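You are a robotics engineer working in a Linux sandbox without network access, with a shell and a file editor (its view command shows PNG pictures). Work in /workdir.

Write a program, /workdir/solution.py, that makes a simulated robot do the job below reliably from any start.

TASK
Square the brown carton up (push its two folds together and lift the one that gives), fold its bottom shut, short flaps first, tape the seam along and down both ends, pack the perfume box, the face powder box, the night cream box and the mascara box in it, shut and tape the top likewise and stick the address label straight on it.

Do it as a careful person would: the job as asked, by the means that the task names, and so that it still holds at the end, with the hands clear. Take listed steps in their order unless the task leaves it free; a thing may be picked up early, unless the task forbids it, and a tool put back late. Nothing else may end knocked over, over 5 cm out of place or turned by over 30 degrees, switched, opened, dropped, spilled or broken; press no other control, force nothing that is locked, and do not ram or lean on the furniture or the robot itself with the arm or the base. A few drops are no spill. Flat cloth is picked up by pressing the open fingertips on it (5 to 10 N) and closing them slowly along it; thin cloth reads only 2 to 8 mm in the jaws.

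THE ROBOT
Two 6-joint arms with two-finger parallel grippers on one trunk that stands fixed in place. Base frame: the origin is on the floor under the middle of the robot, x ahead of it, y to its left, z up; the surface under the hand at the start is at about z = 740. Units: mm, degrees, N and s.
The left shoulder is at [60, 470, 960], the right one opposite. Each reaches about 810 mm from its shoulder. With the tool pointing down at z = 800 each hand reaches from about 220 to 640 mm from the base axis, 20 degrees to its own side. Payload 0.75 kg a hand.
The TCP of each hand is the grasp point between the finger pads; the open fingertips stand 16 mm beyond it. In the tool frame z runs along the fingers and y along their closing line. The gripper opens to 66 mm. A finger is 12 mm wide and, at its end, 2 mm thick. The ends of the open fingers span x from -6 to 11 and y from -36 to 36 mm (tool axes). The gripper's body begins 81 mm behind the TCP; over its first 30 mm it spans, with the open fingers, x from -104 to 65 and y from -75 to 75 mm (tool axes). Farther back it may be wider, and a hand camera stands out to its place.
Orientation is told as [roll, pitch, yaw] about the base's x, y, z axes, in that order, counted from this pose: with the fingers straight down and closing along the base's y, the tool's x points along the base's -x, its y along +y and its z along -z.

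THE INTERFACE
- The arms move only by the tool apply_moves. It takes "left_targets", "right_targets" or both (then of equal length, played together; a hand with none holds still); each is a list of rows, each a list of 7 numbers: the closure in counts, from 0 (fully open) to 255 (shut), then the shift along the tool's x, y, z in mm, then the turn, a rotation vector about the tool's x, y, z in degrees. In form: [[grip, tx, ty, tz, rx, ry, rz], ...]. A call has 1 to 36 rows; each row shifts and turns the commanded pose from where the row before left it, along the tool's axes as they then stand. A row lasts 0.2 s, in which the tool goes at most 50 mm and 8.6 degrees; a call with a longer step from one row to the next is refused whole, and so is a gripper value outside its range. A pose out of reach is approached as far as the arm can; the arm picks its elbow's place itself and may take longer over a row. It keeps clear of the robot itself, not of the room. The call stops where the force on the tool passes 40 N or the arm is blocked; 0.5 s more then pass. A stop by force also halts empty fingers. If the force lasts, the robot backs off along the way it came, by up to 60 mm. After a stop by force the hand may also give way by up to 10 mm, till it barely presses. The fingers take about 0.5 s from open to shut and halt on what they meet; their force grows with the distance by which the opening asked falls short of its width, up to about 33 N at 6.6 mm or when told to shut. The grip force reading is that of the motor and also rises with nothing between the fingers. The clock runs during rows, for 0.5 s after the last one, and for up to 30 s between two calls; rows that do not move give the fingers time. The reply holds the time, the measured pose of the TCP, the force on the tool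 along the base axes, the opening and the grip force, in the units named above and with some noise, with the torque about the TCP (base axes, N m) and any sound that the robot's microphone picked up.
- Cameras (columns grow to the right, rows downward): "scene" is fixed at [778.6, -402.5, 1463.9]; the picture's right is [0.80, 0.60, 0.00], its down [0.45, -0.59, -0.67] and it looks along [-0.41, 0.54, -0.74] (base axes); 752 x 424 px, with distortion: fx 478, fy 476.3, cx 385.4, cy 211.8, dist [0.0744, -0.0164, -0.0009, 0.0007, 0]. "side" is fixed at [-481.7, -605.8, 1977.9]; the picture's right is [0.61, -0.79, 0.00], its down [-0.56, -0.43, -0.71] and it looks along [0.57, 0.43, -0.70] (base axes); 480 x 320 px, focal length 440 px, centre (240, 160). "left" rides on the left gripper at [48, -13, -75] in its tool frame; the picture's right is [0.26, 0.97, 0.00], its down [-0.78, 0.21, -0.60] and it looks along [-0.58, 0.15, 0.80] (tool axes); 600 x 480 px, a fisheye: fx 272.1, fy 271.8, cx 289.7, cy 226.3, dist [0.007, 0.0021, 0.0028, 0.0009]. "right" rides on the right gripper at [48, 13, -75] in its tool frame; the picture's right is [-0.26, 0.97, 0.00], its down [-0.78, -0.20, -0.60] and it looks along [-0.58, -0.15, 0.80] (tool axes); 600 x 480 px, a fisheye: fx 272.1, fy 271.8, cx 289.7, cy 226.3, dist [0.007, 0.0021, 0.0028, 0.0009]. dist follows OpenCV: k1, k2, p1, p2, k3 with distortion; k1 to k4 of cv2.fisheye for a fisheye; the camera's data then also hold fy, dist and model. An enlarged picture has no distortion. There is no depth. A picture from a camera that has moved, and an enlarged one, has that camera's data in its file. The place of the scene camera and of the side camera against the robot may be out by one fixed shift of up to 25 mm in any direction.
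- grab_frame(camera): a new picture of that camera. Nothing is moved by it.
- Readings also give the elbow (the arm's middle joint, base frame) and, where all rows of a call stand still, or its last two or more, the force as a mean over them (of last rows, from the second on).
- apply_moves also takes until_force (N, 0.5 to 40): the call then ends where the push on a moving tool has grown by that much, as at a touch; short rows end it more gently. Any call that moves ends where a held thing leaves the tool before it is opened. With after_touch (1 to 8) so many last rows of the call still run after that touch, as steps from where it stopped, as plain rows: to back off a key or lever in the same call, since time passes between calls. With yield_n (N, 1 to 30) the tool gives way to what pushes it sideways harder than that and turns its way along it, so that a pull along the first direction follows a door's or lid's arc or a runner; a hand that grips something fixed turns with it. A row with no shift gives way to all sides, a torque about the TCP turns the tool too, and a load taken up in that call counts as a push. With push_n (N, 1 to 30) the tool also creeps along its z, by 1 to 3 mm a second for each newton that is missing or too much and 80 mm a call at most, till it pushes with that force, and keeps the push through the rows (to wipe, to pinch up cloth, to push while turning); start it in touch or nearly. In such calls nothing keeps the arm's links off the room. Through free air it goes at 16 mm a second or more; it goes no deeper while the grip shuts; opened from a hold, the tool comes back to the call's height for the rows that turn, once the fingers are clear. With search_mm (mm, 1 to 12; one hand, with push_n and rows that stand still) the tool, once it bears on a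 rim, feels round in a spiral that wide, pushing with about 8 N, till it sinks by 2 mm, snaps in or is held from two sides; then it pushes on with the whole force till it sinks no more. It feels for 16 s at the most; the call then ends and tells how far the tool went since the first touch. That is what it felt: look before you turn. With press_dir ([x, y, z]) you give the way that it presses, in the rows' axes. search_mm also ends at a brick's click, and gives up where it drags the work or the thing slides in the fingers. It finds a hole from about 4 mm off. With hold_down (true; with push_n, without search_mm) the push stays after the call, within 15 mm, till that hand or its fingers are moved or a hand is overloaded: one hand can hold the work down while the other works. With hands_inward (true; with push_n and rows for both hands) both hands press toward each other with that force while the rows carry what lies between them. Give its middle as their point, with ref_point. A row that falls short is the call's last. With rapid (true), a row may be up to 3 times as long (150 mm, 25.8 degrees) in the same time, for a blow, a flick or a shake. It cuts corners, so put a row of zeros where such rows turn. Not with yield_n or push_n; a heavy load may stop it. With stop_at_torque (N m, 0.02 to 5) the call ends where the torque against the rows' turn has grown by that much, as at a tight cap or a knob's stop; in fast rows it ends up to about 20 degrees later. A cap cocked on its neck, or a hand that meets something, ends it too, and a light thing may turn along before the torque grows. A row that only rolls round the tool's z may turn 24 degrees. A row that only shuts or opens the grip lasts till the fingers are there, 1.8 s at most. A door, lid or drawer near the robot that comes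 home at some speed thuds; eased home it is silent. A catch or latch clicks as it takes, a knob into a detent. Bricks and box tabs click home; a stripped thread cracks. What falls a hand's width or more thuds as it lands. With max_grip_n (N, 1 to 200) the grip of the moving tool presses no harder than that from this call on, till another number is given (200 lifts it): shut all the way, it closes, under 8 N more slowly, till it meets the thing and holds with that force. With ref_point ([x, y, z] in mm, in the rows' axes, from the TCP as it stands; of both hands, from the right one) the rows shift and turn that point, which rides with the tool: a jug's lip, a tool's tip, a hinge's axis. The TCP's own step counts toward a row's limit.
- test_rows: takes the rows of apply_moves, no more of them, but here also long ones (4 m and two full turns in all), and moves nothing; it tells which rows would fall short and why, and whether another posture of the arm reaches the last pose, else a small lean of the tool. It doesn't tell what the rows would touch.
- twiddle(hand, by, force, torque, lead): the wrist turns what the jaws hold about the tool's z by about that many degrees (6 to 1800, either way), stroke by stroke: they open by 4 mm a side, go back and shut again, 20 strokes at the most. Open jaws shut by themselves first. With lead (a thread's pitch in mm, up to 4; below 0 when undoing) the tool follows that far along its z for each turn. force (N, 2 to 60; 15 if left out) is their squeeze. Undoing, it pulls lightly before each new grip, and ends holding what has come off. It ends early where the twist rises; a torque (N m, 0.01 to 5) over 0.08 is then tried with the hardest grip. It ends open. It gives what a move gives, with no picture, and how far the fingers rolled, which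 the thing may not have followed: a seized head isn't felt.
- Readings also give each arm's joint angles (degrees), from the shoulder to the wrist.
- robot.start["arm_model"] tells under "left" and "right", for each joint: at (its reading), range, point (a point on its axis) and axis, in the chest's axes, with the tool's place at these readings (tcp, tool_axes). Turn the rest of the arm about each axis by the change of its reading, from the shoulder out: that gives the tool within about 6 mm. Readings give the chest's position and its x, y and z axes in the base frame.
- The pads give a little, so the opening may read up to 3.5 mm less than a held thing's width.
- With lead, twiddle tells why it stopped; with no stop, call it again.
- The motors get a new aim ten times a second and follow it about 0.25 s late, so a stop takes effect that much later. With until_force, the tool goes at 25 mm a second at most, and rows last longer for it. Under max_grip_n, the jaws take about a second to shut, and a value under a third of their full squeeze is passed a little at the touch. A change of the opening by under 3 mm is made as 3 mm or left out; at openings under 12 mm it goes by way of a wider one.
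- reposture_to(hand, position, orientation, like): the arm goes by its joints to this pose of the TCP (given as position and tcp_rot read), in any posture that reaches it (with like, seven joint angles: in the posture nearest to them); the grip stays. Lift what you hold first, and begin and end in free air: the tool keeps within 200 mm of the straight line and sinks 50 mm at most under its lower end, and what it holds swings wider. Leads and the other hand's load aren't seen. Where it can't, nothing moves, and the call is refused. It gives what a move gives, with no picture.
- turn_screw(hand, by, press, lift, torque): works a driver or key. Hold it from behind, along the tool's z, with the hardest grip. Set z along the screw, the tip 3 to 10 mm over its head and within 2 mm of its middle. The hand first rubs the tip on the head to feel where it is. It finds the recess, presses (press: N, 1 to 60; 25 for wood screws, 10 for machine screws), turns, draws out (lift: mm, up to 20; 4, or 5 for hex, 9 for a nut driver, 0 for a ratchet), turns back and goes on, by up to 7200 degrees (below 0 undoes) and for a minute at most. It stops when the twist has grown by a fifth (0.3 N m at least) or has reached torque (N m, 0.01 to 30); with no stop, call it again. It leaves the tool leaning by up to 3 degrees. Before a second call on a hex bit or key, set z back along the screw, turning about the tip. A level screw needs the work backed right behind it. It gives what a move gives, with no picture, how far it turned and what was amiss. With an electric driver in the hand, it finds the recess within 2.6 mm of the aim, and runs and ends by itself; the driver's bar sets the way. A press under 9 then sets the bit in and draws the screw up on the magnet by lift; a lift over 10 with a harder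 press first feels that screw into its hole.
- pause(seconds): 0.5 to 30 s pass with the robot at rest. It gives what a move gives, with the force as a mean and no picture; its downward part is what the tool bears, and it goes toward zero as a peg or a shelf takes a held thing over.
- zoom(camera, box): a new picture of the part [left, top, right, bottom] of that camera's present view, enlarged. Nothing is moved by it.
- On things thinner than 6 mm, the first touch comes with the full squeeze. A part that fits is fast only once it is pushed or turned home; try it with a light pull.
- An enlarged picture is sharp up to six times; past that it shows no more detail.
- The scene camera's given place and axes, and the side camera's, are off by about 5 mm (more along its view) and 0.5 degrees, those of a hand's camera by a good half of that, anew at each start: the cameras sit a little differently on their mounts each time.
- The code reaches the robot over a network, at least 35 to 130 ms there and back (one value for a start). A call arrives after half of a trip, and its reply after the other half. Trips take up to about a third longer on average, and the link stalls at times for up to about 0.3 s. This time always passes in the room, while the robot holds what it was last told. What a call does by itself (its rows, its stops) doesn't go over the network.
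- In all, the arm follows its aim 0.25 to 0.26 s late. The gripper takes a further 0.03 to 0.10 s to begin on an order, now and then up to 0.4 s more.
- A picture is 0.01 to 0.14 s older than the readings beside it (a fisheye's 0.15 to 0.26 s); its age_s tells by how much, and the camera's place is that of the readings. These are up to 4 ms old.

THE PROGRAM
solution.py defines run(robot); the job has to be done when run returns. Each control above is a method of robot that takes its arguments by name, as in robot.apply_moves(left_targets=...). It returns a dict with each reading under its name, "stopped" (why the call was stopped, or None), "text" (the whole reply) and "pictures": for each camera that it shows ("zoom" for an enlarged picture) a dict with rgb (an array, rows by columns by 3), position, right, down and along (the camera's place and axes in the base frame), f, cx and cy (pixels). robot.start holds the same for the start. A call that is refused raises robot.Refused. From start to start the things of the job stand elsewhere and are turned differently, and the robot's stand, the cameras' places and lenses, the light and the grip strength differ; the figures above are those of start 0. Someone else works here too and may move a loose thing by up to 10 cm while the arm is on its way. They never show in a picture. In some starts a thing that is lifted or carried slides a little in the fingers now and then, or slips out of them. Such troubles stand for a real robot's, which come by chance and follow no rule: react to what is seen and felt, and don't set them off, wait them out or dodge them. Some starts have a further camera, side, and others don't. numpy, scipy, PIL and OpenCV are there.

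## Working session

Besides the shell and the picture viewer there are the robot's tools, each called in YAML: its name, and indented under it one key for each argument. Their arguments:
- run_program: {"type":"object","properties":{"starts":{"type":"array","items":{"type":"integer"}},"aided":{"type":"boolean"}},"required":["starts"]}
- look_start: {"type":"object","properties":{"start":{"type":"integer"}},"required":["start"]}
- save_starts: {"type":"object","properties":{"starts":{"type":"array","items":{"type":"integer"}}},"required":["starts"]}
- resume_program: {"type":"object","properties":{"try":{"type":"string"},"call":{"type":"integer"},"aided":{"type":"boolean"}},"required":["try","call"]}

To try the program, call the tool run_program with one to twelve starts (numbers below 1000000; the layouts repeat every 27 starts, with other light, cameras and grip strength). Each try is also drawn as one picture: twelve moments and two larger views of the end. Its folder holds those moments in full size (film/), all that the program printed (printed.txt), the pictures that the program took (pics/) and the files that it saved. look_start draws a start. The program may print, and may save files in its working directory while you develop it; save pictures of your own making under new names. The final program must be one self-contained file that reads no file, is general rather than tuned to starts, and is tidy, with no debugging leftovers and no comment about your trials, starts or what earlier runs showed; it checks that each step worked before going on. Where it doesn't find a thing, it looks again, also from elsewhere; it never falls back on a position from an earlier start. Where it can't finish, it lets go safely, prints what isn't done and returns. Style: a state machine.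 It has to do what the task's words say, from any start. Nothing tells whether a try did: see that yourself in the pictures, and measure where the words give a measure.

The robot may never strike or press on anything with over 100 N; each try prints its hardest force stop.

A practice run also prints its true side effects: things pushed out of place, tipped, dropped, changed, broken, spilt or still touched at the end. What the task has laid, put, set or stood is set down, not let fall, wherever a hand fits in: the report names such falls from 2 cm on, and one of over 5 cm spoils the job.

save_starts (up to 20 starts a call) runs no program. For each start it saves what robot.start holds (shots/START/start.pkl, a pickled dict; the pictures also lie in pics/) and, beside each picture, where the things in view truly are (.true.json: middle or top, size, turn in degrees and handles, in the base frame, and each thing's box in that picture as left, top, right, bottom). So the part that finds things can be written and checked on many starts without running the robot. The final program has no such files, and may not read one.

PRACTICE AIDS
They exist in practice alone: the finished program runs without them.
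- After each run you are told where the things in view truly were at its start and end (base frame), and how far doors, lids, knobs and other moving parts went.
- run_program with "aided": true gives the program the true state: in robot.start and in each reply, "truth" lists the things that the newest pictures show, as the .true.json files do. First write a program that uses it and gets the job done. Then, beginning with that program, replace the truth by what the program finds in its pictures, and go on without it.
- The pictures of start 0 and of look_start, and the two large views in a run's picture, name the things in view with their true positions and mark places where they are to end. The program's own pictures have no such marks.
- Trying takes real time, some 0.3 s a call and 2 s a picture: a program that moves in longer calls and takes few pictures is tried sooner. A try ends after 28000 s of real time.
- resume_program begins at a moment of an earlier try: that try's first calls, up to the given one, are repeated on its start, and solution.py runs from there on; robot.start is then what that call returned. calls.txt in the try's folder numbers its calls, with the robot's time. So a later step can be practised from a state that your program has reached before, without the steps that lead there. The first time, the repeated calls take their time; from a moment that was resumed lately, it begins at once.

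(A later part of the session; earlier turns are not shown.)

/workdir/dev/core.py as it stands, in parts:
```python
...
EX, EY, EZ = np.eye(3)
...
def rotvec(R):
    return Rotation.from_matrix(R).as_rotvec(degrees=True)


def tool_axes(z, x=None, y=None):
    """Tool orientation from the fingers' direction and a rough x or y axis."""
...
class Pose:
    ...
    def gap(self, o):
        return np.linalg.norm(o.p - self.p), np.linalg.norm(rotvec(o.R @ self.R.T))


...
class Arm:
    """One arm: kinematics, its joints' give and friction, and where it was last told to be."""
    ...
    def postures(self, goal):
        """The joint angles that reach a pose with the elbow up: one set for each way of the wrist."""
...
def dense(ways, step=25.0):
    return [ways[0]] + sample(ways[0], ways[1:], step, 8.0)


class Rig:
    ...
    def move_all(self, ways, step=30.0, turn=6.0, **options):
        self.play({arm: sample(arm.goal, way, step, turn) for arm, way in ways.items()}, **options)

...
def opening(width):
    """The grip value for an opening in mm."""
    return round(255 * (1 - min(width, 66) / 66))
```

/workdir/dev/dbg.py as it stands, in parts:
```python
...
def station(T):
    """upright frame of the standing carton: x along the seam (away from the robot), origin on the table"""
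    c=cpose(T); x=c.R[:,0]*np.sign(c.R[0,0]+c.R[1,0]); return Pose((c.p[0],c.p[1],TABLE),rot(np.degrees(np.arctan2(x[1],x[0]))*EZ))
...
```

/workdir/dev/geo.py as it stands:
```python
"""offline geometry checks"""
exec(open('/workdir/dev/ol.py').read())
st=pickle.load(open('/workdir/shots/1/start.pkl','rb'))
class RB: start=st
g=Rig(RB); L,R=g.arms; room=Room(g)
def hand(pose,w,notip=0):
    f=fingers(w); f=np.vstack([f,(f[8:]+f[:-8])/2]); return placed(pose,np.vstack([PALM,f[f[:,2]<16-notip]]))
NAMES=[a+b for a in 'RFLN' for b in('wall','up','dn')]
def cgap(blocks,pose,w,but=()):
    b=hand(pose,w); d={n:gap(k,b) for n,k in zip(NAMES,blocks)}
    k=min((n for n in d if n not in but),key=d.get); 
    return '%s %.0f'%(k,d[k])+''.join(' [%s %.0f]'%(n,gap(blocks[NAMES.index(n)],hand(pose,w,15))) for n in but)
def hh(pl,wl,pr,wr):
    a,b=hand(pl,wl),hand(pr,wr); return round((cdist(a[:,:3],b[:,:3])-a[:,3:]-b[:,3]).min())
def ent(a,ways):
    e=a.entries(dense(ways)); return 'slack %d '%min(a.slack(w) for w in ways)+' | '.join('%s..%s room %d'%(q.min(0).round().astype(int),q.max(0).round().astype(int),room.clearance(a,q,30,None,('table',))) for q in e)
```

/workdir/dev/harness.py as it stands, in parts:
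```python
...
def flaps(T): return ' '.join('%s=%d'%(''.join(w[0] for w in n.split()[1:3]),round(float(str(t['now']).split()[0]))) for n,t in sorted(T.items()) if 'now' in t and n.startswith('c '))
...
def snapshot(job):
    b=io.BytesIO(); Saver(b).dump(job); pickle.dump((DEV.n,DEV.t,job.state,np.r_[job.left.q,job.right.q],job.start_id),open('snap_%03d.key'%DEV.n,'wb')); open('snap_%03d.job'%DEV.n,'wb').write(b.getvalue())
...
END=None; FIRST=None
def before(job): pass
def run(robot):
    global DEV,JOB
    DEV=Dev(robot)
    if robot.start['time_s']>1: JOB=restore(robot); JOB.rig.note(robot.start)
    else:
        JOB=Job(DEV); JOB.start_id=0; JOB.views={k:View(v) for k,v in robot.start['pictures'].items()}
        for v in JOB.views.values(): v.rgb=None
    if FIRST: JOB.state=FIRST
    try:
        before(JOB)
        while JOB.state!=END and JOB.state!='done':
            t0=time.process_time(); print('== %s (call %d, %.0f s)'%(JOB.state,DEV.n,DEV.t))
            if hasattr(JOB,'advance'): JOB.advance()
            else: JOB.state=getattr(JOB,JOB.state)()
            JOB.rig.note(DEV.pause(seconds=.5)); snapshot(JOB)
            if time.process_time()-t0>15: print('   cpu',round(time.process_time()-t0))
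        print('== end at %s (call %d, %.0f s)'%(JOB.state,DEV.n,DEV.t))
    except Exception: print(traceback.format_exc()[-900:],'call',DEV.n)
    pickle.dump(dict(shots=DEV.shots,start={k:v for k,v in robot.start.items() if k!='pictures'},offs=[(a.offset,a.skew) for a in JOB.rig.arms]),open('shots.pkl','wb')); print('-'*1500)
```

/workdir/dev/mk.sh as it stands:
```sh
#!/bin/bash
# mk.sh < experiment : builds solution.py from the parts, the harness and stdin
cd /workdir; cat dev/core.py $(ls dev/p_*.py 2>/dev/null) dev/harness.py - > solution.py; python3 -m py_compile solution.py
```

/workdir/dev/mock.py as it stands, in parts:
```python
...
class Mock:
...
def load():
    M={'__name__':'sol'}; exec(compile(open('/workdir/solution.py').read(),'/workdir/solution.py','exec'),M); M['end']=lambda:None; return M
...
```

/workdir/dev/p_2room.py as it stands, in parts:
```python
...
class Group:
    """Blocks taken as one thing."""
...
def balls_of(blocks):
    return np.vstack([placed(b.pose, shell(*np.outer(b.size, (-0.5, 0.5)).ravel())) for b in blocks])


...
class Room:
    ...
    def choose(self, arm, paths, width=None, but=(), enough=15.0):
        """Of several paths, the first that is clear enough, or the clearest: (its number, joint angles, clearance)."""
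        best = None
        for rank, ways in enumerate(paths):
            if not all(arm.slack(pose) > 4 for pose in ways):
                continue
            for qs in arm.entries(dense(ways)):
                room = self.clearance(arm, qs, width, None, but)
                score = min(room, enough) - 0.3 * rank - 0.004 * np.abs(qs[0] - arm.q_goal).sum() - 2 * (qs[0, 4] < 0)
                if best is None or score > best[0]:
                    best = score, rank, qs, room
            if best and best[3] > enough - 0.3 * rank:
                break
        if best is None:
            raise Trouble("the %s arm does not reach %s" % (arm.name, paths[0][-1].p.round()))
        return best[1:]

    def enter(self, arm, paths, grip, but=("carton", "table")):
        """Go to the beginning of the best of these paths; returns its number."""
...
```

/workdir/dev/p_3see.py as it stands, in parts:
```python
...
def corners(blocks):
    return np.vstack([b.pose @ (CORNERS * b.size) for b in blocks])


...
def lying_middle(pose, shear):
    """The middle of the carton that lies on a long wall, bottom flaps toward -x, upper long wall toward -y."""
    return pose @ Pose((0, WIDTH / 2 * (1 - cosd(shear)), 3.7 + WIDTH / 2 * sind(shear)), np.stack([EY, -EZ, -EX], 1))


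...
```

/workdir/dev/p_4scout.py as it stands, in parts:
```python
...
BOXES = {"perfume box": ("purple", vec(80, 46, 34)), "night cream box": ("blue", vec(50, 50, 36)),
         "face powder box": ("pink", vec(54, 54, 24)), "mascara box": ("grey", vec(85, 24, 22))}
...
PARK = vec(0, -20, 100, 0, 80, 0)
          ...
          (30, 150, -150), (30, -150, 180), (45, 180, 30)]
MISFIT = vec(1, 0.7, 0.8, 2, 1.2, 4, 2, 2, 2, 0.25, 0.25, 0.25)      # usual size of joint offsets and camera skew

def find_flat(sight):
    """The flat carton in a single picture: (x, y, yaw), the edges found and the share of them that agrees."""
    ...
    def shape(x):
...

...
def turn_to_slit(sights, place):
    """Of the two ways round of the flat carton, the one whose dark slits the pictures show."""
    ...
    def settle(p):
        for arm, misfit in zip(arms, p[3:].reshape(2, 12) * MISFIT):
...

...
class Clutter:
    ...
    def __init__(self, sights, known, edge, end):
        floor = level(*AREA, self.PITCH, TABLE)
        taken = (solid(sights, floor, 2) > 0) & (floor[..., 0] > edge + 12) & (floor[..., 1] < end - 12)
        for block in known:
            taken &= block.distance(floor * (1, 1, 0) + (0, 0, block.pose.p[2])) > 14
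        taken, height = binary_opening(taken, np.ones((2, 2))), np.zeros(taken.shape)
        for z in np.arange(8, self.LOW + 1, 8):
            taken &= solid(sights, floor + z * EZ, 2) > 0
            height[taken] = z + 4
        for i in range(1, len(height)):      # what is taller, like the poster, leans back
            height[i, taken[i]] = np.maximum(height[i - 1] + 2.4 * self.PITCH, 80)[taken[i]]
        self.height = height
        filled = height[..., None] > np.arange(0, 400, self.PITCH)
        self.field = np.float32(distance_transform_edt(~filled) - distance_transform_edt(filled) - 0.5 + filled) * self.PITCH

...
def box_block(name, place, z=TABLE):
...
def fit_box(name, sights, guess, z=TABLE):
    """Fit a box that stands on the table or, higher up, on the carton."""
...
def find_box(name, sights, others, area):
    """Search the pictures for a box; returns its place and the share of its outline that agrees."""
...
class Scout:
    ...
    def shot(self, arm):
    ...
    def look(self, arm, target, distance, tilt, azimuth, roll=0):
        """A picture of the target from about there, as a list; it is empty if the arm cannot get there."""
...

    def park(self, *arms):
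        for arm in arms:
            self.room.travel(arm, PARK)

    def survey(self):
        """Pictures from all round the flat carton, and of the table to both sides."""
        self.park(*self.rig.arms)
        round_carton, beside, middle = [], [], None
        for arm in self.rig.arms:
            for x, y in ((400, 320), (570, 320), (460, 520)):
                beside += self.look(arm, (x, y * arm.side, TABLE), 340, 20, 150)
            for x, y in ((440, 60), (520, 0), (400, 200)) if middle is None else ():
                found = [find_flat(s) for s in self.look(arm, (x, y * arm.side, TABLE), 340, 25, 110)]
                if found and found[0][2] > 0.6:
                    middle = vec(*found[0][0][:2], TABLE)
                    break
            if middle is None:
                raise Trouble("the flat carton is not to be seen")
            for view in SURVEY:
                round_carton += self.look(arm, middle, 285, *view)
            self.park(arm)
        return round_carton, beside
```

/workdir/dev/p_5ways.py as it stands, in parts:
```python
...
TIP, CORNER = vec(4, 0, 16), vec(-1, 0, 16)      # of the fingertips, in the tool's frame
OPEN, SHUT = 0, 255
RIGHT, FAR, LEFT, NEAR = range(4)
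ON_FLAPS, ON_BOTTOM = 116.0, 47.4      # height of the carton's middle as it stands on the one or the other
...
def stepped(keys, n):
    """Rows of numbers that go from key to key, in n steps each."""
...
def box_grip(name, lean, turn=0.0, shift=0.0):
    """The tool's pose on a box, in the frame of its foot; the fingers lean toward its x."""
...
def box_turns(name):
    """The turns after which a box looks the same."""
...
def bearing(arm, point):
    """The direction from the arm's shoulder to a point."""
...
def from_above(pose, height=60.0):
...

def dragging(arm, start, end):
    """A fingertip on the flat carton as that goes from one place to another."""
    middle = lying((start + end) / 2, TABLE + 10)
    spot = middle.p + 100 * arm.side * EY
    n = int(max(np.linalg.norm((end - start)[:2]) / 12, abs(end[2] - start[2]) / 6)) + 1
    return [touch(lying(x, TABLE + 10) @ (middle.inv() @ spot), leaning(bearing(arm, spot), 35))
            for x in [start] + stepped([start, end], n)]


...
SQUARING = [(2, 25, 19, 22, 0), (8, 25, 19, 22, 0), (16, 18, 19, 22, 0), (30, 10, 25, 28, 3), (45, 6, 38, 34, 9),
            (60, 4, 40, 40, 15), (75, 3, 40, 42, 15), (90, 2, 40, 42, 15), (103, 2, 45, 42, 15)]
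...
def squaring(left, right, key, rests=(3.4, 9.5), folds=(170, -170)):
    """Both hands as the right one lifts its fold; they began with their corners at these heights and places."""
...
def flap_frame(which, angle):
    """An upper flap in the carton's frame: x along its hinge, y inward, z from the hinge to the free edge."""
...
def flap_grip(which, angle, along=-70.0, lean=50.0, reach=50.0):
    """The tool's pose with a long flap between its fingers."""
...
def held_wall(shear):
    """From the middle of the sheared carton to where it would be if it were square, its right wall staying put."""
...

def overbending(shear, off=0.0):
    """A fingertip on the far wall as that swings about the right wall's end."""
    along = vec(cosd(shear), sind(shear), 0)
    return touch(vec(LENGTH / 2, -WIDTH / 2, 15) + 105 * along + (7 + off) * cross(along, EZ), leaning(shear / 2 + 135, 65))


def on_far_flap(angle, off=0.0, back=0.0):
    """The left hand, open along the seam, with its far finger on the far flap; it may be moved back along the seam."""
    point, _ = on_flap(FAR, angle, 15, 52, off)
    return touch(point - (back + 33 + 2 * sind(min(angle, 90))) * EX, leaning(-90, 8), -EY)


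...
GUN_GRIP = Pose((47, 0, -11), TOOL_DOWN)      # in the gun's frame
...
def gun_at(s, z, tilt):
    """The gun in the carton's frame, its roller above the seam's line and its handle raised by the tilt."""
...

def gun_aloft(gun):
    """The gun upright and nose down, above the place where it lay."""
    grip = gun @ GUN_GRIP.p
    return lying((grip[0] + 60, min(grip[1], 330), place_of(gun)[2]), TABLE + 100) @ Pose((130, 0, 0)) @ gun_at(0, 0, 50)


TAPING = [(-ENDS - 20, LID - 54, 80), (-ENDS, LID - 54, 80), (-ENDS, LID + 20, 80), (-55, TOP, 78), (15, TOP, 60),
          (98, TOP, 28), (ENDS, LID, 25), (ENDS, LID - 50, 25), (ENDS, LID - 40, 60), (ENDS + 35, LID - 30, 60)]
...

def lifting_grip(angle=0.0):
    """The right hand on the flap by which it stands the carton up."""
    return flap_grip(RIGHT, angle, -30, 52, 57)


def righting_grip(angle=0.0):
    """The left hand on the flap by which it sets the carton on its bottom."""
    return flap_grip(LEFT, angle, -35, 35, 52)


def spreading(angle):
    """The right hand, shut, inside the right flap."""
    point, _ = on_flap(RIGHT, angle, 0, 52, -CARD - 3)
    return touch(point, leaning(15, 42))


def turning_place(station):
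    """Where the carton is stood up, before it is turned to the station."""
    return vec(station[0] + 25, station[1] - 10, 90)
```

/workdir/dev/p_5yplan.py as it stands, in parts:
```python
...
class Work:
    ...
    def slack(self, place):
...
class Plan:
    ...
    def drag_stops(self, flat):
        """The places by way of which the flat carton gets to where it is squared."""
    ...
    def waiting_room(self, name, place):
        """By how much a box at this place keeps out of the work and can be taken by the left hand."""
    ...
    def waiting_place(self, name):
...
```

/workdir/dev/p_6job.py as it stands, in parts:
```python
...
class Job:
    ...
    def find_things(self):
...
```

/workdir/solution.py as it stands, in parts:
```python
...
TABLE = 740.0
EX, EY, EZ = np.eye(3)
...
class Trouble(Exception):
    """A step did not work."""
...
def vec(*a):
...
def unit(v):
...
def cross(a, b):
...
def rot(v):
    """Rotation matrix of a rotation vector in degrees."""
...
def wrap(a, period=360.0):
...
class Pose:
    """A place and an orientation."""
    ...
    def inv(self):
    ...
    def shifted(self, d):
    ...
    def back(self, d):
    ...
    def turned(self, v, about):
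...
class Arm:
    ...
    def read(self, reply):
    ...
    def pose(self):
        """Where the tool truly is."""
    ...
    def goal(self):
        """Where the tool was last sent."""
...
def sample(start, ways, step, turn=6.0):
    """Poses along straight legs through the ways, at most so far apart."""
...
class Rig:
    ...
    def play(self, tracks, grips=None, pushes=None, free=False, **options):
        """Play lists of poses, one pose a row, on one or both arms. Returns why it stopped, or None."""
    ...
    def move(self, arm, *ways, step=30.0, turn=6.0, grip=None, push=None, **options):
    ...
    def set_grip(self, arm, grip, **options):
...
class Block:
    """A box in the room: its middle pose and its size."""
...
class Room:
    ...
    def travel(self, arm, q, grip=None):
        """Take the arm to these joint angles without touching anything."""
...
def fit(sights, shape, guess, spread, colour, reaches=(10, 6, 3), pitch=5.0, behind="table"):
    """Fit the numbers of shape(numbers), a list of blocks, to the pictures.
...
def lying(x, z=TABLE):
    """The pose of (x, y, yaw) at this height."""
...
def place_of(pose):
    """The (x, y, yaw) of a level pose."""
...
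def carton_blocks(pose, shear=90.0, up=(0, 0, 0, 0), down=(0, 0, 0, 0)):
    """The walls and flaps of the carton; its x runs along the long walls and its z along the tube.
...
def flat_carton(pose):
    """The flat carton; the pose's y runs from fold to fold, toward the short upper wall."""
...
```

View /workdir/v/a.png

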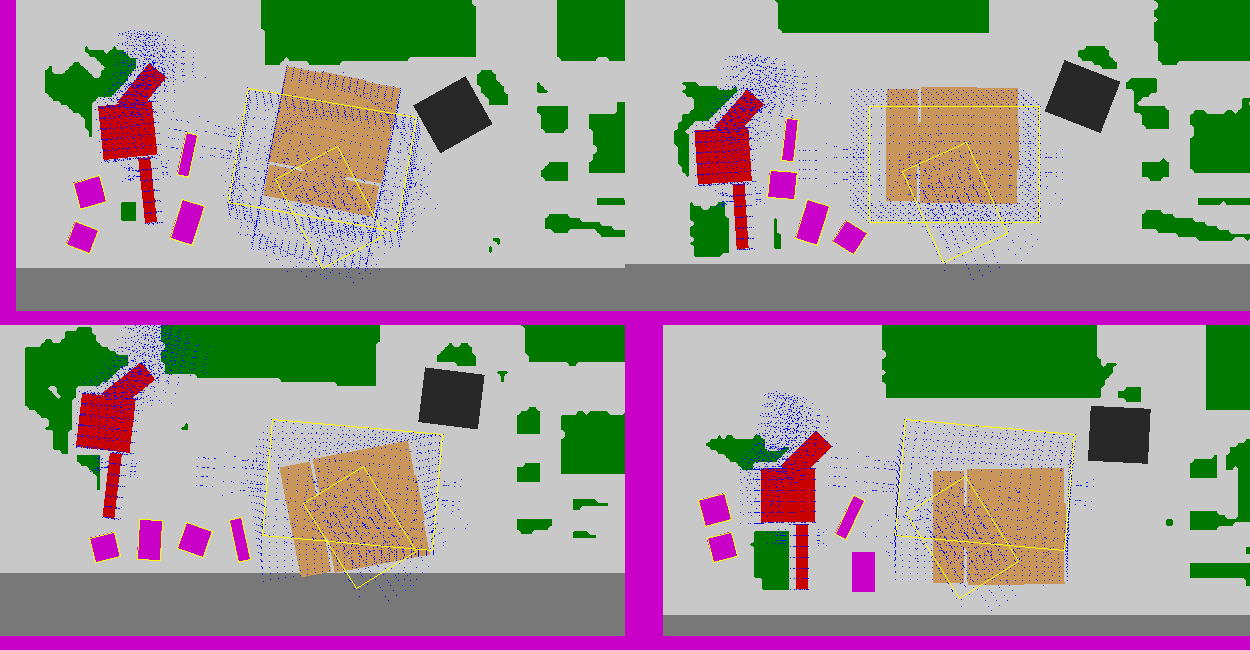

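```bash
cd /workdir && python3 - <<'E'
s=open('dev/p_5ways.py').read()
a=s.index('def gun_aloft'); b=s.index('TAPING = ')
s=s[:a]+'''def gun_aloft(gun):
    """The gun upright and nose down, above the place where it lay."""
    hand = lying(place_of(gun)) @ gun_at(0, 0, 50) @ GUN_GRIP
    return Pose((*np.minimum((gun @ GUN_GRIP.p)[:2], (420, 400)), TABLE + 280), hand.R) @ GUN_GRIP.inv()


'''+s[b:]
s=s.replace('''def dragging(''','''def head_on(pose, *backs):
    return [pose.back(d) for d in backs] + [pose]


def dragging(''')
open('dev/p_5ways.py','w').write(s)
s=open('dev/p_4scout.py').read()
s=s.replace('''            for x, y in ((400, 320), (570, 320), (460, 520)):
                beside += self.look(arm, (x, y * arm.side, TABLE), 340, 20, 150)
''','''            for x, y, tilt in BESIDE[:5 if arm.side > 0 else 3]:
                beside += self.look(arm, (x, y * arm.side, TABLE), 340, tilt, 150)
''').replace('MISFIT = vec','BESIDE = [(400, 320, 20), (570, 320, 20), (460, 520, 20), (400, 600, 8), (600, 560, 8)]      # x, y and tilt\nMISFIT = vec')
s=s.replace("(0, 0, block.pose.p[2])) > 14","(0, 0, block.pose.p[2])) > 6 + 0.4 * block.size[2]")
s=s.replace('''    def park(self''','''    def look_round(self, arms, target, views, distance=300):
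        """Pictures of the target by these arms, one after the other, each of which ends parked."""
        sights = []
        self.park(*arms)
        for arm in arms:
            for view in views:
                sights += self.look(arm, target, distance, *view)
            self.park(arm)
        return sights

    def park(self''').replace('''        for arm in arms:
            self.room.travel(arm, PARK)''','''        for arm in arms:
            if np.abs(arm.q_goal - PARK).max() > 5:
                self.room.travel(arm, PARK)''')
open('dev/p_4scout.py','w').write(s)
E
cat >> dev/p_6job.py <<'E'

    def note_box(self, name, foot):
        self.boxes[name] = foot
        self.room.blocks[name] = box_block(name, place_of(foot), foot.p[2])

    def search_box(self, name):
        """Look for a box round where it was last seen, then all over the table."""
        blocks, last = self.room.blocks, self.boxes[name].p
        others = [blocks[n] for n in BOXES if n != name and n in blocks] + blocks["gun"].blocks + blocks["feeder"].blocks
        blocks[name] = Block(Pose(last), (260, 260, 100))
        sights = []
        for targets in ([last], [(x, y, TABLE) for y in (-220, 50, 300, 500) for x in (400, 560)]):
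            for target in targets:
                arm = self.left if target[1] > 30 else self.right
                sights += self.scout.look_round([arm], target, ((10, 150), (35, 100), (35, -150)), 280)
            corner, extent = (last[:2] - 170, (340, 340)) if len(targets) == 1 else ((self.plan.edge, -400), (480, 1080))
            place, share = find_box(name, sights, others + blocks["carton"].blocks, (vec(corner), vec(extent)))
            print("   search", name, place, share)  # DEV
            if share > 0.5:
                return self.note_box(name, lying(place))
        raise Trouble("the %s is not to be seen" % name)

    def measure_carton(self, sights, shape, guess, spread):
        """Fit the carton's shape to the pictures, and keep clear of it from now on."""
        x, share, error = fit(sights, shape, guess, spread, "card", (16, 10, 6, 3))
        print("   carton", x, round(share, 2), error)  # DEV
        if share < 0.6 or error[:3].max() > 3:
            raise Trouble("the carton is not as it should be")
        self.room.blocks["carton"] = Group(shape(x))
        return x

    # ---- handling the boxes

    def take_box(self, arm, name, grips):
        """Pick a box up with the best of these grips; returns that one's number."""
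        for _ in range(3):
            foot = self.boxes[name]
            rank = self.room.enter(arm, [head_on(foot @ grip, 90) for grip in grips], OPEN, (name, "table", "carton"))
            place, share, _ = fit_box(name, [self.scout.shot(arm)], place_of(foot), foot.p[2])
            print("   box", name, place - place_of(foot), round(share, 2))  # DEV
            if share > 0.45:
                break
            self.search_box(name)
        else:
            raise Trouble("the %s does not stay in sight" % name)
        self.note_box(name, lying(place, foot.p[2]))
        hand = self.boxes[name] @ grips[rank]
        self.rig.settle({arm: hand.back(38)})
        self.rig.move(arm, hand, step=10)
        self.rig.set_grip({arm: SHUT}, 12)
        self.check_held(arm, name)
        self.room.carried[arm] = balls_of([Block(hand.inv() @ self.room.blocks.pop(name).pose, BOXES[name][1])])
        self.rig.move(arm, hand.shifted(50 * EZ), step=15)
        return rank

    def check_held(self, arm, name):
        if not -6 < arm.width - BOXES[name][1][1] < 3:
            raise Trouble("the %s is not in the %s hand" % (name, arm.name))

    def set_box(self, arm, name, foot, grip, height=45.0):
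        """Set the held box down with its foot at this pose."""
        hand = foot @ grip
        self.room.enter(arm, [from_above(hand, height)], None)
        self.check_held(arm, name)
        self.boxes[name] = foot
        self.rig.settle({arm: hand.shifted(10 * EZ)}, 2.0)
        self.rig.move(arm, hand.shifted(-EZ), step=4)
        self.rig.set_grip({arm: opening(BOXES[name][1][1] + 14)})
        self.room.carried[arm] = np.zeros((0, 4))
        self.rig.move(arm, hand.back(25), hand.back(25).shifted(height * EZ), step=15)
        self.note_box(name, foot)

    def relay_place(self, name, lean):
        """Where on the flat carton the right hand can set a box so that the left one reaches it."""
        feet = [Pose(lying(self.flat) @ vec(x, y, 11), rot(90 * EZ)) for x in (-70, 0, 70) for y in range(-125, 126, 25)]
        return max(feet, key=lambda foot: min(self.right.slack(foot @ box_grip(name, lean)),
                                              self.left.slack(foot @ box_grip(name, 30, 180))))

    def clear(self):
        """Take a box that is in the way, or out of the left hand's reach, toward a place where it can wait."""
        for name in sorted(BOXES, key=lambda n: -self.boxes[n].p[1]):
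            foot = self.boxes[name]
            if foot.p[2] == TABLE and min(self.plan.waiting_room(name, place_of(foot))) > 3:
                continue
            reach = max(self.left.slack(foot @ box_grip(name, 42, turn)) for turn in box_turns(name))
            arm = self.left if reach > 20 else self.right
            facing = bearing(arm, foot.p) - place_of(foot)[2]
            ways = list(product((0, 15, 30, 42), sorted(box_turns(name), key=lambda turn: abs(wrap(turn - facing)))))
            if arm is self.left:
                goals = dict.fromkeys((0, 15, 30, 42), lying(self.plan.waiting_place(name)))
            else:
                goals = {lean: self.relay_place(name, lean) for lean in (0, 15, 30, 42)}
                ways = [(lean, turn) for lean, turn in ways if arm.slack(goals[lean] @ box_grip(name, lean)) > 15]
            self.scout.park(self.right if arm is self.left else self.left)
            lean, _ = ways[self.take_box(arm, name, [box_grip(name, *way) for way in ways])]
            self.set_box(arm, name, goals[lean], box_grip(name, lean))
            return "clear"
        return "drag"

    # ---- squaring the carton up

    def drag(self):
        """Slide the flat carton to where there is room to square it."""
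        sights = self.scout.look_round(self.rig.arms, (*self.flat[:2], TABLE), [(25, 110)], 320)
        place = max((find_flat(s) for s in sights), key=lambda found: found[2])[0]
        self.flat = self.measure_carton(sights, lambda x: flat_carton(lying(x)), turn_to_slit(sights, place), (10, 10, 5))
        stops = self.plan.drag_stops(self.flat)
        if np.abs((stops[-1] - stops[0]) * (1, 1, 3)).max() < 6:
            return "square"
        for start, end in zip(stops, stops[1:]):
            parts = np.linspace(start, end, int(abs(end[2] - start[2]) / 70) + 2)
            for a, b in zip(parts, parts[1:]):
                if np.abs(b - a).max() > 3:
                    self.stroke(a, b)
        return "drag"

    def stroke(self, start, end):
        tracks = {arm: dragging(arm, start, end) for arm in self.rig.arms}
        for arm, track in tracks.items():
            self.room.enter(arm, [from_above(track[0], 40) + track[1:]], SHUT)
        self.rig.move_all({arm: [track[0].shifted(4 * EZ)] for arm, track in tracks.items()}, 12)
        self.rig.play({arm: track[:1] * 3 + track[1:] + track[-1:] for arm, track in tracks.items()},
                      pushes={arm: [(-newtons * EZ, TIP) for newtons in (2, 4, 6)]
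                              + [(2 * unit(b.p - a.p) - 6 * EZ, TIP) for a, b in zip(track, track[1:])]
                              for arm, track in tracks.items()})
        self.flat, self.room.blocks["carton"] = end, Group(flat_carton(lying(end)))
        self.rig.move_all({arm: [track[-1].shifted(d * EZ) for d in (4, 40)] for arm, track in tracks.items()}, 15)

    def square(self):
        """Push the carton's folds together and lift the right one, till its walls have been past square."""
        rig, frame, left, right = self.rig, lying(self.flat), self.left, self.right

        def hands(key=SQUARING[0], **where):
            return {arm: frame @ pose for arm, pose in squaring(left, right, key, **where).items()}

        def corners_at(axis):
            return vec([(frame.inv() @ arm.pose @ CORNER)[axis] for arm in rig.arms])

        def press(keys, **where):
            rig.play({arm: [hands(key, **where)[arm] for key in keys] for arm in rig.arms},
                     pushes={arm: [(frame.R @ (0, -arm.side * key[1], -2.5 * (arm is left)), CORNER) for key in keys]
                             for arm in rig.arms})

        outside = hands(rests=(3.4, 3.8), folds=(182, -182))
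        for arm in rig.arms:
            self.room.enter(arm, [from_above(outside[arm]) + [hands(key)[arm] for key in SQUARING]], SHUT)
        rig.settle({arm: pose.shifted(12 * EZ) for arm, pose in outside.items()}, 1.5)
        rig.play({arm: sample(arm.goal, [pose] * 3, 4) for arm, pose in outside.items()},
                 pushes=dict.fromkeys(rig.arms, (-8 * EZ, CORNER)))
        rests = corners_at(2) + (0, 5.7)
        rig.play({arm: sample(arm.goal, [hands(rests=rests, folds=(y, -y))[arm] for y in (182, 180, 170)], 3) for arm in rig.arms},
                 pushes={left: (-2 * EZ, CORNER)})
        press([(2, newtons, *SQUARING[0][2:]) for newtons in (5, 10, 10, 15, 20, 25, 25, 25)], rests=rests)
        where = dict(rests=(rests[0], corners_at(2)[1]), folds=corners_at(1))
        print("   square", rests, where)  # DEV
        press(stepped(SQUARING[:4], 5) + SQUARING[3:4], **where)
        closer = np.ptp(where["folds"]) - np.ptp(corners_at(1))
        print("   closer", closer)  # DEV
        if closer < 12:
            press(stepped([SQUARING[3], (2, 0, *SQUARING[0][2:])], 10), **where)
            rig.move_all({arm: from_above(pose)[::-1] for arm, pose in outside.items()}, 15)
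            raise Trouble("the carton did not give")
        press(stepped(SQUARING[3:], 5) + SQUARING[-1:] + stepped([SQUARING[-1], (75, 0, 40, 42, 15), (42, 0, 38, 34, 9)], 6), **where)
        self.room.blocks["carton"] = Group(flat_carton(frame, 50))
        rig.move_all({arm: [arm.goal.shifted(frame.R @ (0, arm.side * d, h)) for d, h in ((12, 14), (40, 90))] for arm in rig.arms})
        return "stand_up"

    def stand_up(self):
        """Take the carton by its upper bottom flap and stand it on its top flaps."""
        rig, right = self.rig, self.right
        sights = self.scout.look_round(rig.arms, (*self.flat[:2], TABLE + 40), [(30, 110), (50, 170, 30)], 320)
        x = self.measure_carton(sights, lambda x: carton_blocks(lying_middle(lying(x), x[3]), x[3], (x[4], 0, 0, 0)),
                                (*self.flat, 45, 0), (12, 12, 6, 15, 3))
        self.flat, shear = x[:3], x[3]
        if shear < 30:
            raise Trouble("the carton has fallen flat again")
        hand = lying_middle(lying(x), shear) @ held_wall(shear) @ lifting_grip(x[4])
        before = hand.back(45).turned(6 * cross(EZ, hand.R[:, 2]), hand.back(45) @ TIP)
        stood = lying(turning_place(self.plan.station), TABLE + ON_FLAPS) @ lifting_grip()
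        carry = [Pose((*(hand.p[:2] + stood.p[:2]) / 2, TABLE + 275), hand.R), Pose((*stood.p[:2], TABLE + 275), stood.R)]
        self.room.enter(right, [from_above(before, 50) + [hand] + carry + [stood]], opening(26), ("carton", "table", "deck"))
        rig.settle({right: before})
        rig.move(right, hand, step=10)
        rig.set_grip({right: SHUT})
        self.check_flap(right)
        rig.move(right, hand.shifted(90 * EZ), *carry, step=15, turn=4)
        self.check_flap(right)
        rig.move(right, stood, step=8)
        return "true_up"

    @staticmethod
    def check_flap(arm):
        print("   flap", arm.width)  # DEV
        if not 0.8 < arm.width < 7:
            raise Trouble("the flap is not in the %s hand" % arm.name)

    def true_up(self):
        """Bend the walls on past square, so that they spring back to it, and turn the carton to the station."""
        rig, left, right = self.rig, self.left, self.right
        middle = right.pose @ lifting_grip().inv()
        middle = lying(place_of(middle), TABLE + ON_FLAPS)
        self.room.blocks["carton"] = Group(carton_blocks(middle @ held_wall(55).inv(), 55))
        sweep = [middle @ overbending(shear) for shear in range(40, 143, 4)]
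        self.room.enter(left, [from_above(middle @ overbending(40, 15)) + sweep], SHUT)
        rig.move(left, middle @ overbending(40, 15), step=20)
        rig.play({left: sweep + sweep[-1:] * 2 + sweep[:8:-2]})
        rig.move(left, left.goal.back(50).shifted(40 * EZ))
        self.room.blocks["carton"] = Group(carton_blocks(middle))
        self.scout.park(left)
        self.carton = lying(self.plan.station, TABLE + ON_FLAPS)
        turn = [pose.shifted(4 * EZ) @ lifting_grip() for pose in dense([middle, self.carton])]
        rig.move(right, *turn, self.carton @ lifting_grip(), step=12, turn=4)
        self.check_flap(right)
        self.room.blocks["carton"] = Group(carton_blocks(self.carton))
        rig.set_grip({right: opening(20)})
        rig.move(right, right.goal.shifted(60 * EZ), step=15)
        self.flaps = np.zeros(4)
        return "fold_short_flaps"
E
cat > /tmp/t3.py <<'E'
"""mock the job from a recorded survey with perception stubbed"""
import sys,os; sys.path.insert(0,'/workdir/dev'); import mock,time,pickle,numpy as np; os.makedirs('/tmp/mock',exist_ok=True); os.chdir('/tmp/mock')
run=sys.argv[1]; n=int(run.split('start')[1])%27
M=mock.load(); G=M.__getitem__; r=mock.Mock(M,n); vec=G('vec')
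O={}; exec(open('/workdir/dev/ol.py').read(),O); S,A=O['shots'](run,'survey')
flat=vec(list(map(float,[l for l in open('/workdir/runs/%s/printed.txt'%run) if l.startswith('flat')][0].split('[')[1].split(']')[0].split())))
def before(j):
    j.flat=flat; j.sights=S; j.room.blocks.update(things=None,poster=None); j.find_things(); j.state='clear'
    M['fit_box']=lambda name,s,g,z=0:(g,1,0); M['find_flat']=lambda s:(j.flat,0,1); M['turn_to_slit']=lambda s,p:p
    M['fit']=lambda s,shape,g,*a,**k:(vec(g),1,vec(g)*0); M['Sight']=lambda p,a:None
    G('Job').check_held=lambda *a:None; G('Job').check_flap=lambda *a:None
    exec(open('/workdir/dev/stubs.py').read(),M)
M['before']=before; M['snapshot']=lambda j:None; M['tell']=lambda *a,**k:None; M['after']=lambda j:None; M['run'](r)
E
cp /tmp/t3.py dev/mockjob.py; echo "pass" > dev/stubs.py
python3 - <<'E'
s=open('/workdir/dev/harness.py').read()
s=s.replace("def before(job): pass","def before(job): pass\ndef after(job): pass").replace("snapshot(JOB)\n","snapshot(JOB); after(JOB)\n")
open('/workdir/dev/harness.py','w').write(s)
E
echo "END='fold_short_flaps'" | dev/mk.sh; sed -i 's/if closer < 12:/if closer < -12:/' solution.py; time python3 dev/mockjob.py 073_start6 2>&1 | cut -c1-200 | tail -n +9
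```

```text
== clear (call 0, 0 s)
   best [355.  360.  -20.5] [28. 40. 19. 40. 30.]
   enter left 0 [ 22.  21. 101.  -0.  58. -36.] [ 22.  31. 104.  -0.  44. -36.] 70
   box perfume box [0. 0. 0.] 1
   enter left 0 [ 20.  12. 127.   0.  41.  -0.] [ 20.  19. 128.   0.  33.  -0.] 48
== clear (call 16, 22 s)
   best [325.  585.  -21.5] [20. 24. 65. 41. 54.]
   enter left 4 [ 16.  44.  61.   3.  60. -13.] [ 16.  57.  54.   4.  54. -13.] 28
   box night cream box [0. 0. 0.] 1
   enter left 0 [-31.   4. 140.  25.  29. -75.] [-31.  14. 141.  38.  20. -88.] 41
== clear (call 34, 45 s)
   enter right 0 [ 51.  21. 104.  -1.  40.   3.] [ 51.  35. 100.  -1.  30.   3.] 49
   box mascara box [0. 0. 0.] 1
   enter right 0 [ 59.  49.  60.   9.  58. -35.] [ 59.  53.  61.  10.  53. -36.] 92
== clear (call 51, 67 s)
   best [415.  555.   13.5] [ 78. 102.  15.  15.  22.]
   enter left 0 [ 56.  37.  72.  -0.  71. -34.] [ 56.  45.  76.  -0.  59. -34.] 93
   box mascara box [0. 0. 0.] 1
   enter left 0 [-13.  20. 115.   0.  45.  -0.] [-13.  26. 116.   0.  38.  -0.] 23
== clear (call 76, 106 s)
   enter right 0 [ 41.   7. 126.  14.  35. -42.] [ 43.  23. 124.  21.  21. -48.] 33
   box face powder box [0. 0. 0.] 1
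   enter right 0 [ 59.  49.  60.   9.  59. -35.] [ 59.  53.  61.  10.  53. -36.] 92
== clear (call 93, 129 s)
   best [400.  630.   25.2] [89. 95. 57. 17. 16.]
   enter left 0 [ 56.  37.  72.  -0.  71. -34.] [ 56.  45.  76.  -0.  59. -34.] 93
   box face powder box [0. 0. 0.] 1
   enter left 0 [-25.  21. 113.   0.  46.  -0.] [-25.  27. 114.   0.  39.  -0.] 6
== clear (call 114, 161 s)
== drag (call 115, 162 s)
   carton [480.7  94.3  78.9] 1 [0. 0. 0.]
ack (most recent call last):
  File "/workdir/solution.py", line 1814, in run
    else: JOB.state=getattr(JOB,JOB.state)()
                    ~~~~~~~~~~~~~~~~~~~~~~^^
  File "/workdir/solution.py", line 1617, in drag
    self.stroke(a, b)
    ~~~~~~~~~~~^^^^^^
  File "/workdir/solution.py", line 1623, in stroke
    self.room.enter(arm, [from_above(track[0], 40) + track[1:]], SHUT)
    ~~~~~~~~~~~~~~~^^^^^^^^^^^^^^^^^^^^^^^^^^^^^^^^^^^^^^^^^^^^^^^^^^^
  File "/workdir/solution.py", line 637, in enter
    rank, qs, room = self.choose(arm, paths, None if grip is None else 66 * (1 - grip / 255), but)
                     ~~~~~~~~~~~^^^^^^^^^^^^^^^^^^^^^^^^^^^^^^^^^^^^^^^^^^^^^^^^^^^^^^^^^^^^^^^^^^
  File "/workdir/solution.py", line 632, in choose
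    raise Trouble("the %s arm does not reach %s" % (arm.name, paths[0][-1].p.round()))
sol.Trouble: the left arm does not reach [445. 203. 765.]
 call 124
--------------------------------------------------------------------------------------------------------------------------------------------------------------------------------------------------------
real	0m13.326s
user	0m13.046s
sys	0m0.387s
```

```bash
cd /workdir && python3 - <<'E'
s=open('dev/p_5ways.py').read()
s=s.replace("def dragging(arm, start, end):","def dragging(arm, start, end, lean):").replace("bearing(arm, spot), 35)","bearing(arm, spot), lean)")
open('dev/p_5ways.py','w').write(s)
s=open('dev/p_6job.py').read()
s=s.replace('''        tracks = {arm: dragging(arm, start, end) for arm in self.rig.arms}
        for arm, track in tracks.items():
            self.room.enter(arm, [from_above(track[0], 40) + track[1:]], SHUT)
''','''        tracks = {}
        for arm in self.rig.arms:
            options = [dragging(arm, start, end, lean) for lean in (15, 28, 40, 4)]
            tracks[arm] = options[self.room.enter(arm, [from_above(t[0], 40) + t[1:] for t in options], SHUT)]
''')
open('dev/p_6job.py','w').write(s)
s=open('dev/p_2room.py').read()
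s=s.replace("if not all(arm.slack(pose) > 4 for pose in ways):","if not all(arm.slack(pose) > 8 for pose in ways):")
open('dev/p_2room.py','w').write(s)
E
cat > dev/mj.sh <<'E'
#!/bin/bash
# mj.sh run : mock the current solution.py (checks that need physics are disabled)
cd /workdir; cp solution.py /tmp/keep.py; sed -i 's/if closer < 12:/if False:/' solution.py; python3 dev/mockjob.py $1 2>&1 | cut -c1-200; cp /tmp/keep.py solution.py
E
chmod +x dev/mj.sh; echo "END='fold_short_flaps'" | dev/mk.sh; for n in 6 18; do dev/mj.sh 073_start$n | sed -n '/== drag/,$p'; done
```

```text
== drag (call 115, 162 s)
   carton [480.7  94.3  78.9] 1 [0. 0. 0.]
   enter left 0 [33. 33. 95.  0. 38. -1.] [ 35.  34. 103.  -0.  29.   1.] 71
   enter right 0 [48. 57. 47.  0. 61. -2.] [50. 56. 57. -0. 52.  2.] 34
   enter left 0 [ 39.  25. 109.  -2.  31.   6.] [33. 38. 93.  1. 34. -3.] 70
   enter right 0 [48. 62. 37.  1. 66. -3.] [54. 52. 65. -1. 48.  4.] 40
   enter left 0 [ 39.  25. 109.  -2.  31.   6.] [33. 38. 93.  1. 34. -3.] 70
   enter right 0 [48. 62. 37.  1. 66. -3.] [54. 52. 65. -1. 48.  4.] 40
   enter left 0 [ 35.  29. 102.  -1.  34.   2.] [32. 37. 97.  1. 32. -2.] 71
   enter right 0 [50. 53. 56. -0. 56.  1.] [48. 63. 43.  0. 59. -1.] 42
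== drag (call 145, 217 s)
   carton [480. 105. -10.] 1 [ 0.  0. -0.]
== square (call 156, 242 s)
   enter left 0 [ 14.  36.  86.  22.  58. -98.] [   6.   49.   86.   53.   63. -127.] 31
   enter right 0 [ 40.  38.  83.  20.  43. -53.] [ 48.  62.  32.  27.  52. -42.] 3
   square [-5.1 -1.3] {'rests': (np.float64(-5.087095728153027), np.float64(22.437679921253483)), 'folds': array([  93.6, -122.9])}
   closer 65.36571922828233
^^^^^^^^^^^^^^
  File "/workdir/solution.py", line 1644, in press
    rig.play({arm: [hands(key, **where)[arm] for key in keys] for arm in rig.arms},
    ~~~~~~~~^^^^^^^^^^^^^^^^^^^^^^^^^^^^^^^^^^^^^^^^^^^^^^^^^^^^^^^^^^^^^^^^^^^^^^^
             pushes={arm: [(frame.R @ (0, -arm.side * key[1], -2.5 * (arm is left)), CORNER) for key in keys]
             ^^^^^^^^^^^^^^^^^^^^^^^^^^^^^^^^^^^^^^^^^^^^^^^^^^^^^^^^^^^^^^^^^^^^^^^^^^^^^^^^^^^^^^^^^^^^^^^^
                     for arm in rig.arms})
                     ^^^^^^^^^^^^^^^^^^^^^
  File "/workdir/solution.py", line 316, in play
    angles = {arm: arm.solve(padded(track)) for arm, track in tracks.items()}
                   ~~~~~~~~~^^^^^^^^^^^^^^^
  File "/workdir/solution.py", line 237, in solve
    raise Trouble("the %s arm does not reach %s" % (self.name, goal.p.round()))
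sol.Trouble: the right arm does not reach [482. 117. 895.]
 call 166
--------------------------------------------------------------------------------------------------------------------------------------------------------------------------------------------------------
== drag (call 90, 129 s)
   carton [422.1  75.   11. ] 1 [0. 0. 0.]
   enter left 0 [ 41.  26. 107.  -1.  32.   3.] [37. 43. 83.  1. 39. -2.] 55
   enter right 0 [50. 46. 68. -1. 51.  3.] [45. 50. 69.  1. 46. -3.] 55
== drag (call 105, 163 s)
   carton [480.  45.  -5.] 1 [ 0.  0. -0.]
== square (call 116, 188 s)
   enter left 0 [ 21.  35.  87.  23.  54. -87.] [  13.   47.   91.   60.   54. -125.] 45
   enter right 0 [ 32.  35.  89.  25.  45. -69.] [ 43.  50.  56.  38.  47. -62.] 29
   square [-5.5 -0.1] {'rests': (np.float64(-5.526618598675125), np.float64(19.026395750713043)), 'folds': array([  99.5, -114.5])}
   closer 69.2650122142552
== stand_up (call 129, 220 s)
   carton [480.  45.  -5.  45.   0.] 1 [ 0.  0. -0.  0.  0.]
ecent call last):
  File "/workdir/solution.py", line 1815, in run
    else: JOB.state=getattr(JOB,JOB.state)()
                    ~~~~~~~~~~~~~~~~~~~~~~^^
  File "/workdir/solution.py", line 1685, in stand_up
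    self.room.enter(right, [from_above(before, 50) + [hand] + carry + [stood]], opening(26), ("carton", "table", "deck"))
    ~~~~~~~~~~~~~~~^^^^^^^^^^^^^^^^^^^^^^^^^^^^^^^^^^^^^^^^^^^^^^^^^^^^^^^^^^^^^^^^^^^^^^^^^^^^^^^^^^^^^^^^^^^^^^^^^^^^^^
  File "/workdir/solution.py", line 637, in enter
    rank, qs, room = self.choose(arm, paths, None if grip is None else 66 * (1 - grip / 255), but)
                     ~~~~~~~~~~~^^^^^^^^^^^^^^^^^^^^^^^^^^^^^^^^^^^^^^^^^^^^^^^^^^^^^^^^^^^^^^^^^^
  File "/workdir/solution.py", line 632, in choose
    raise Trouble("the %s arm does not reach %s" % (arm.name, paths[0][-1].p.round()))
sol.Trouble: the right arm does not reach [492. -10. 959.]
 call 145
--------------------------------------------------------------------------------------------------------------------------------------------------------------------------------------------------------
```

```bash
cd /workdir && cat > dev/stubs.py <<'E'
_sag=Arm.sag; Arm.sag=lambda s,q,push=None:_sag(s,q)
E
cat > /tmp/a.py <<'E'
exec(open('/workdir/dev/geo.py').read())
x=vec(480,45,-5); 
for st in ((395,30,32),(405,70,24),(385,90,28)):
  hand = lying_middle(lying(x), 45) @ held_wall(45) @ lifting_grip(0)
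  stood = lying(turning_place(st), TABLE + ON_FLAPS) @ lifting_grip()
  carry = [Pose((*(hand.p[:2] + stood.p[:2]) / 2, TABLE + 275), hand.R), Pose((*stood.p[:2], TABLE + 275), stood.R)]
  for p in dense([hand]+carry+[stood,lying(st,TABLE+ON_FLAPS)@lifting_grip()],80)[::3]: print(p.p,[q.round() for q in R.postures(p)])
  break
E
python3 /tmp/a.py; grep -v '^-' runs/033_start1/printed.txt | cut -c1-250 | head -8
```

```text
[372.3  -4.8 844.4] [array([  61.,   46.,  113., -165.,   70.,   85.]), array([ 61.,  46., 113.,  15., -70., -95.])]
[ 432.    -7.4 1015. ] [array([  53.,   23.,  109., -170.,   42.,   83.]), array([ 53.,  23., 109.,  10., -42., -97.])]
[ 446.9   -8.  1015. ] [array([ 50.,  19., 103.,  -1., -18., -72.])]
[ 461.8   -8.7 1015. ] [array([  45.,   20.,   92.,   69.,   13., -127.]), array([  45.,   20.,   92., -111.,  -13.,   53.])]
[ 476.8   -9.3 1015. ] [array([ 40.,  26.,  78.,  48.,  36., -90.]), array([  40.,   26.,   78., -132.,  -36.,   90.])]
[ 491.7  -10.  1015. ] [array([ 35.,  37.,  58.,  48.,  60., -71.]), array([  35.,   37.,   58., -132.,  -60.,  109.])]
[470.7 -19.2 959. ] [array([ 39.,  29.,  83.,  54.,  35., -73.]), array([  39.,   29.,   83., -126.,  -35.,  107.])]
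[439.1 -32.9 959. ] [array([ 47.,  20.,  98.,  26.,  11., -30.]), array([  47.,   20.,   98., -154.,  -11.,  150.])]
[407.6 -46.7 959. ] [array([ 58.,  16., 104., -62.,  23.,  77.]), array([  58.,   16.,  104.,  118.,  -23., -103.])]
[362. -40. 835.] z[57. 82.  0.] y[   0.    0. -100.] [330.5 -85.1 835. ] z[ 57.  81. -14.] y[ -8. -11. -99.] [array([ 54.9,  45.6, 121. ,  -0.1, -76.6, -90. ])] [ 37.5  17.3  95.8  20.1  54.6 -58.9]
grip t 62.6  
    r [362.8 -38.7 834.4] z[57. 82.  0.] y[   0.    0. -100.] e [ 0.8  1.3 -0.6] F [-1.2 -1.4  1.7] w 2.3
bb=-0.2 bt=0.0 bw=139.6 fb=0.7 ft=0.4 lb=-0.0 lw=40.4 rb=0.1 rt=-0.0 rw=40.4
bb=0.6 bt=0.0 bw=122.1 fb=0.7 ft=0.4 lb=-0.0 lw=57.9 rb=0.1 rt=-0.0 rw=57.9
[array([ 34.1,  35.8,  61.5,  53.1,  58.1, -75.4]), array([  34.1,   35.8,   61.5, -126.9,  -58.1,  104.6])] [ 50.2  16.8 120.1  -9.1 -48.1 -79.5]
bb=-0.9 bt=0.0 bw=122.1 fb=0.7 lb=-0.0 lw=57.9 rb=0.1 rt=-0.0 rw=57.9 {'': ([373.0, 97.0, 896.0], None), 'back wall': ([495.0, 23.0, 896.0], 122.1), 'right wall': ([433.0, -41.0, 894.0], 57.9), 'left wall': ([435.0, 162.0, 898.0], 57.9)}
bb=0.3 bt=-0.1 bw=122.7 fb=0.7 lb=-0.0 lw=57.3 rb=0.1 rt=-0.0 rw=57.3 {'': ([375.0, 102.0, 857.0], None), 'back wall': ([496.0, 26.0, 857.0], 122.7), 'right wall': ([435.0, -38.0, 856.0], 57.3), 'left wall': ([437.0, 165.0, 857.0], 57.3)}
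```

```bash
cd /workdir && python3 - <<'E'
s=open('dev/p_5ways.py').read()
a=s.index('def overbending'); b=s.index('def on_far_flap')
s=s[:a]+'''def lifting_grip(angle=0.0):
    """The right hand on the flap by which it stands the carton up."""
    return flap_grip(RIGHT, angle, -42, 54, 56)


def standing_up(start, end):
    """The right hand as it lifts the lying carton and turns it to hang by its flap."""
    yaw = np.degrees(np.arctan2(*(end.R[:2, 1] * -1)[::-1]))
    pitch = rotvec(rot(-yaw * EZ) @ end.R @ start.R.T)
    return [Pose((*(start.p + t * (end.p - start.p))[:2], TABLE + 280), rot(t * yaw * EZ) @ rot(t * pitch) @ start.R)
            for t in np.linspace(0, 1, 13)]


def shearing(left, right, shear):
    """Both hands, each with a long flap, as they shear the standing carton about its middle."""
    return {right: held_wall(shear) @ lifting_grip(),
            left: held_wall(shear).inv() @ flap_frame(LEFT, 0) @ Pose((-70, -1.7, 54), tool_axes(-EZ, -EX))}


'''+s[b:]
a=s.rindex('def lifting_grip'); b=s.index('def righting_grip'); s=s[:a]+s[b:]
a=s.index('\n\ndef turning_place'); s=s[:a]
open('dev/p_5ways.py','w').write(s)
E
cat > /tmp/a.py <<'E'
exec(open('/workdir/dev/geo.py').read())
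for sh in (50,90,120,137):
    H=shearing(L,R,sh); B=carton_blocks(Pose(),sh); print(sh,cgap(B,H[L],3,['Lup']),cgap(B,H[R],3,['Rup']),hh(H[L],3,H[R],3),hh(H[L].back(50),66,H[R],3))
for x,st in (((480,45,-5),(395,30,32)),((490,40,10),(405,70,24)),((480,105,-10),(385,90,28)),((470,90,0),(395,90,16))):
  x=vec(x); C=lying(st,TABLE+ON_FLAPS)
  hand_=lying_middle(lying(x),45)@held_wall(45)@lifting_grip(0); stood=C@shearing(L,R,55)[R]
  W=standing_up(hand_,stood); print('R',ent(R,[hand_]+W+[stood]+[C@shearing(L,R,s)[R] for s in(90,137)]))
  cb=np.vstack([corners(carton_blocks(w@lifting_grip().inv()@held_wall(60).inv(),60)) for w in W]); print(cb.min(0),cb.max(0),cb[cb[:,0].argmax()],W[-1].gap(stood))
  print('L',ent(L,[C@shearing(L,R,55)[L].back(50)]+[C@shearing(L,R,s)[L] for s in(55,90,137)]))
E
python3 /tmp/a.py
```

```text
50 Fup 2 [Lup -1] Nup 2 [Rup -0] 139 139
90 Fup 12 [Lup -1] Nup 1 [Rup -0] 82 105
120 Fup 14 [Lup -1] Nup 4 [Rup -0] 36 50
137 Fup 15 [Lup -1] Nup -2 [Rup -0] 18 10
R slack 148 [  58    4   93 -169   22   50]..[ 66  45 120 -57  71  96] room 15 | [  58    4   93   11  -71 -130]..[ 66  45 120 123 -23 -84] room 15
[ 281.4 -170.7  764.6] [ 607.8  196.9 1034.6] [607.8  58.9 964.2] (np.float64(62.0), np.float64(1.3118103879222107e-14))
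L slack 33 [  40   29   49    0   83 -108]..[ 50  34  69   0  96 -98] room 207
R slack 104 [  44    9   79  -28  -72 -123]..[ 69  45 120 123 -24 -71] room 63
[ 291.9 -149.2  768.5] [ 626.1  208.2 1037.6] [ 626.1  -63.9 1022. ] (np.float64(62.0), np.float64(1.1873316906408614e-14))
L slack 32 [  36   27   49    0   82 -121]..[  45   35   71    0   96 -111] room 207
R slack 98 [  64   15   78 -154   33   42]..[ 72  50 104 -56  63  92] room 7 | [  64   15   78   26  -63 -138]..[ 72  50 104 124 -33 -88] room 7
[ 274.1 -114.3  761.3] [ 618.2  265.  1035.2] [618.2 220.8 893.4] (np.float64(62.0), np.float64(1.1913330762227912e-14))
L slack 65 [  35   20   65    0   77 -117]..[  46   26   82    0   90 -106] room 216
R slack 80 [  60   17   71    6  -67 -132]..[ 75  47 114 123 -35 -84] room 16
[ 272.5 -122.7  767.9] [ 598.   241.6 1034.1] [598.  108.3 965.5] (np.float64(62.0), np.float64(1.5168582951507565e-14))
L slack 34 [  35   24   50    0   80 -129]..[  44   34   76    0   96 -120] room 208
```

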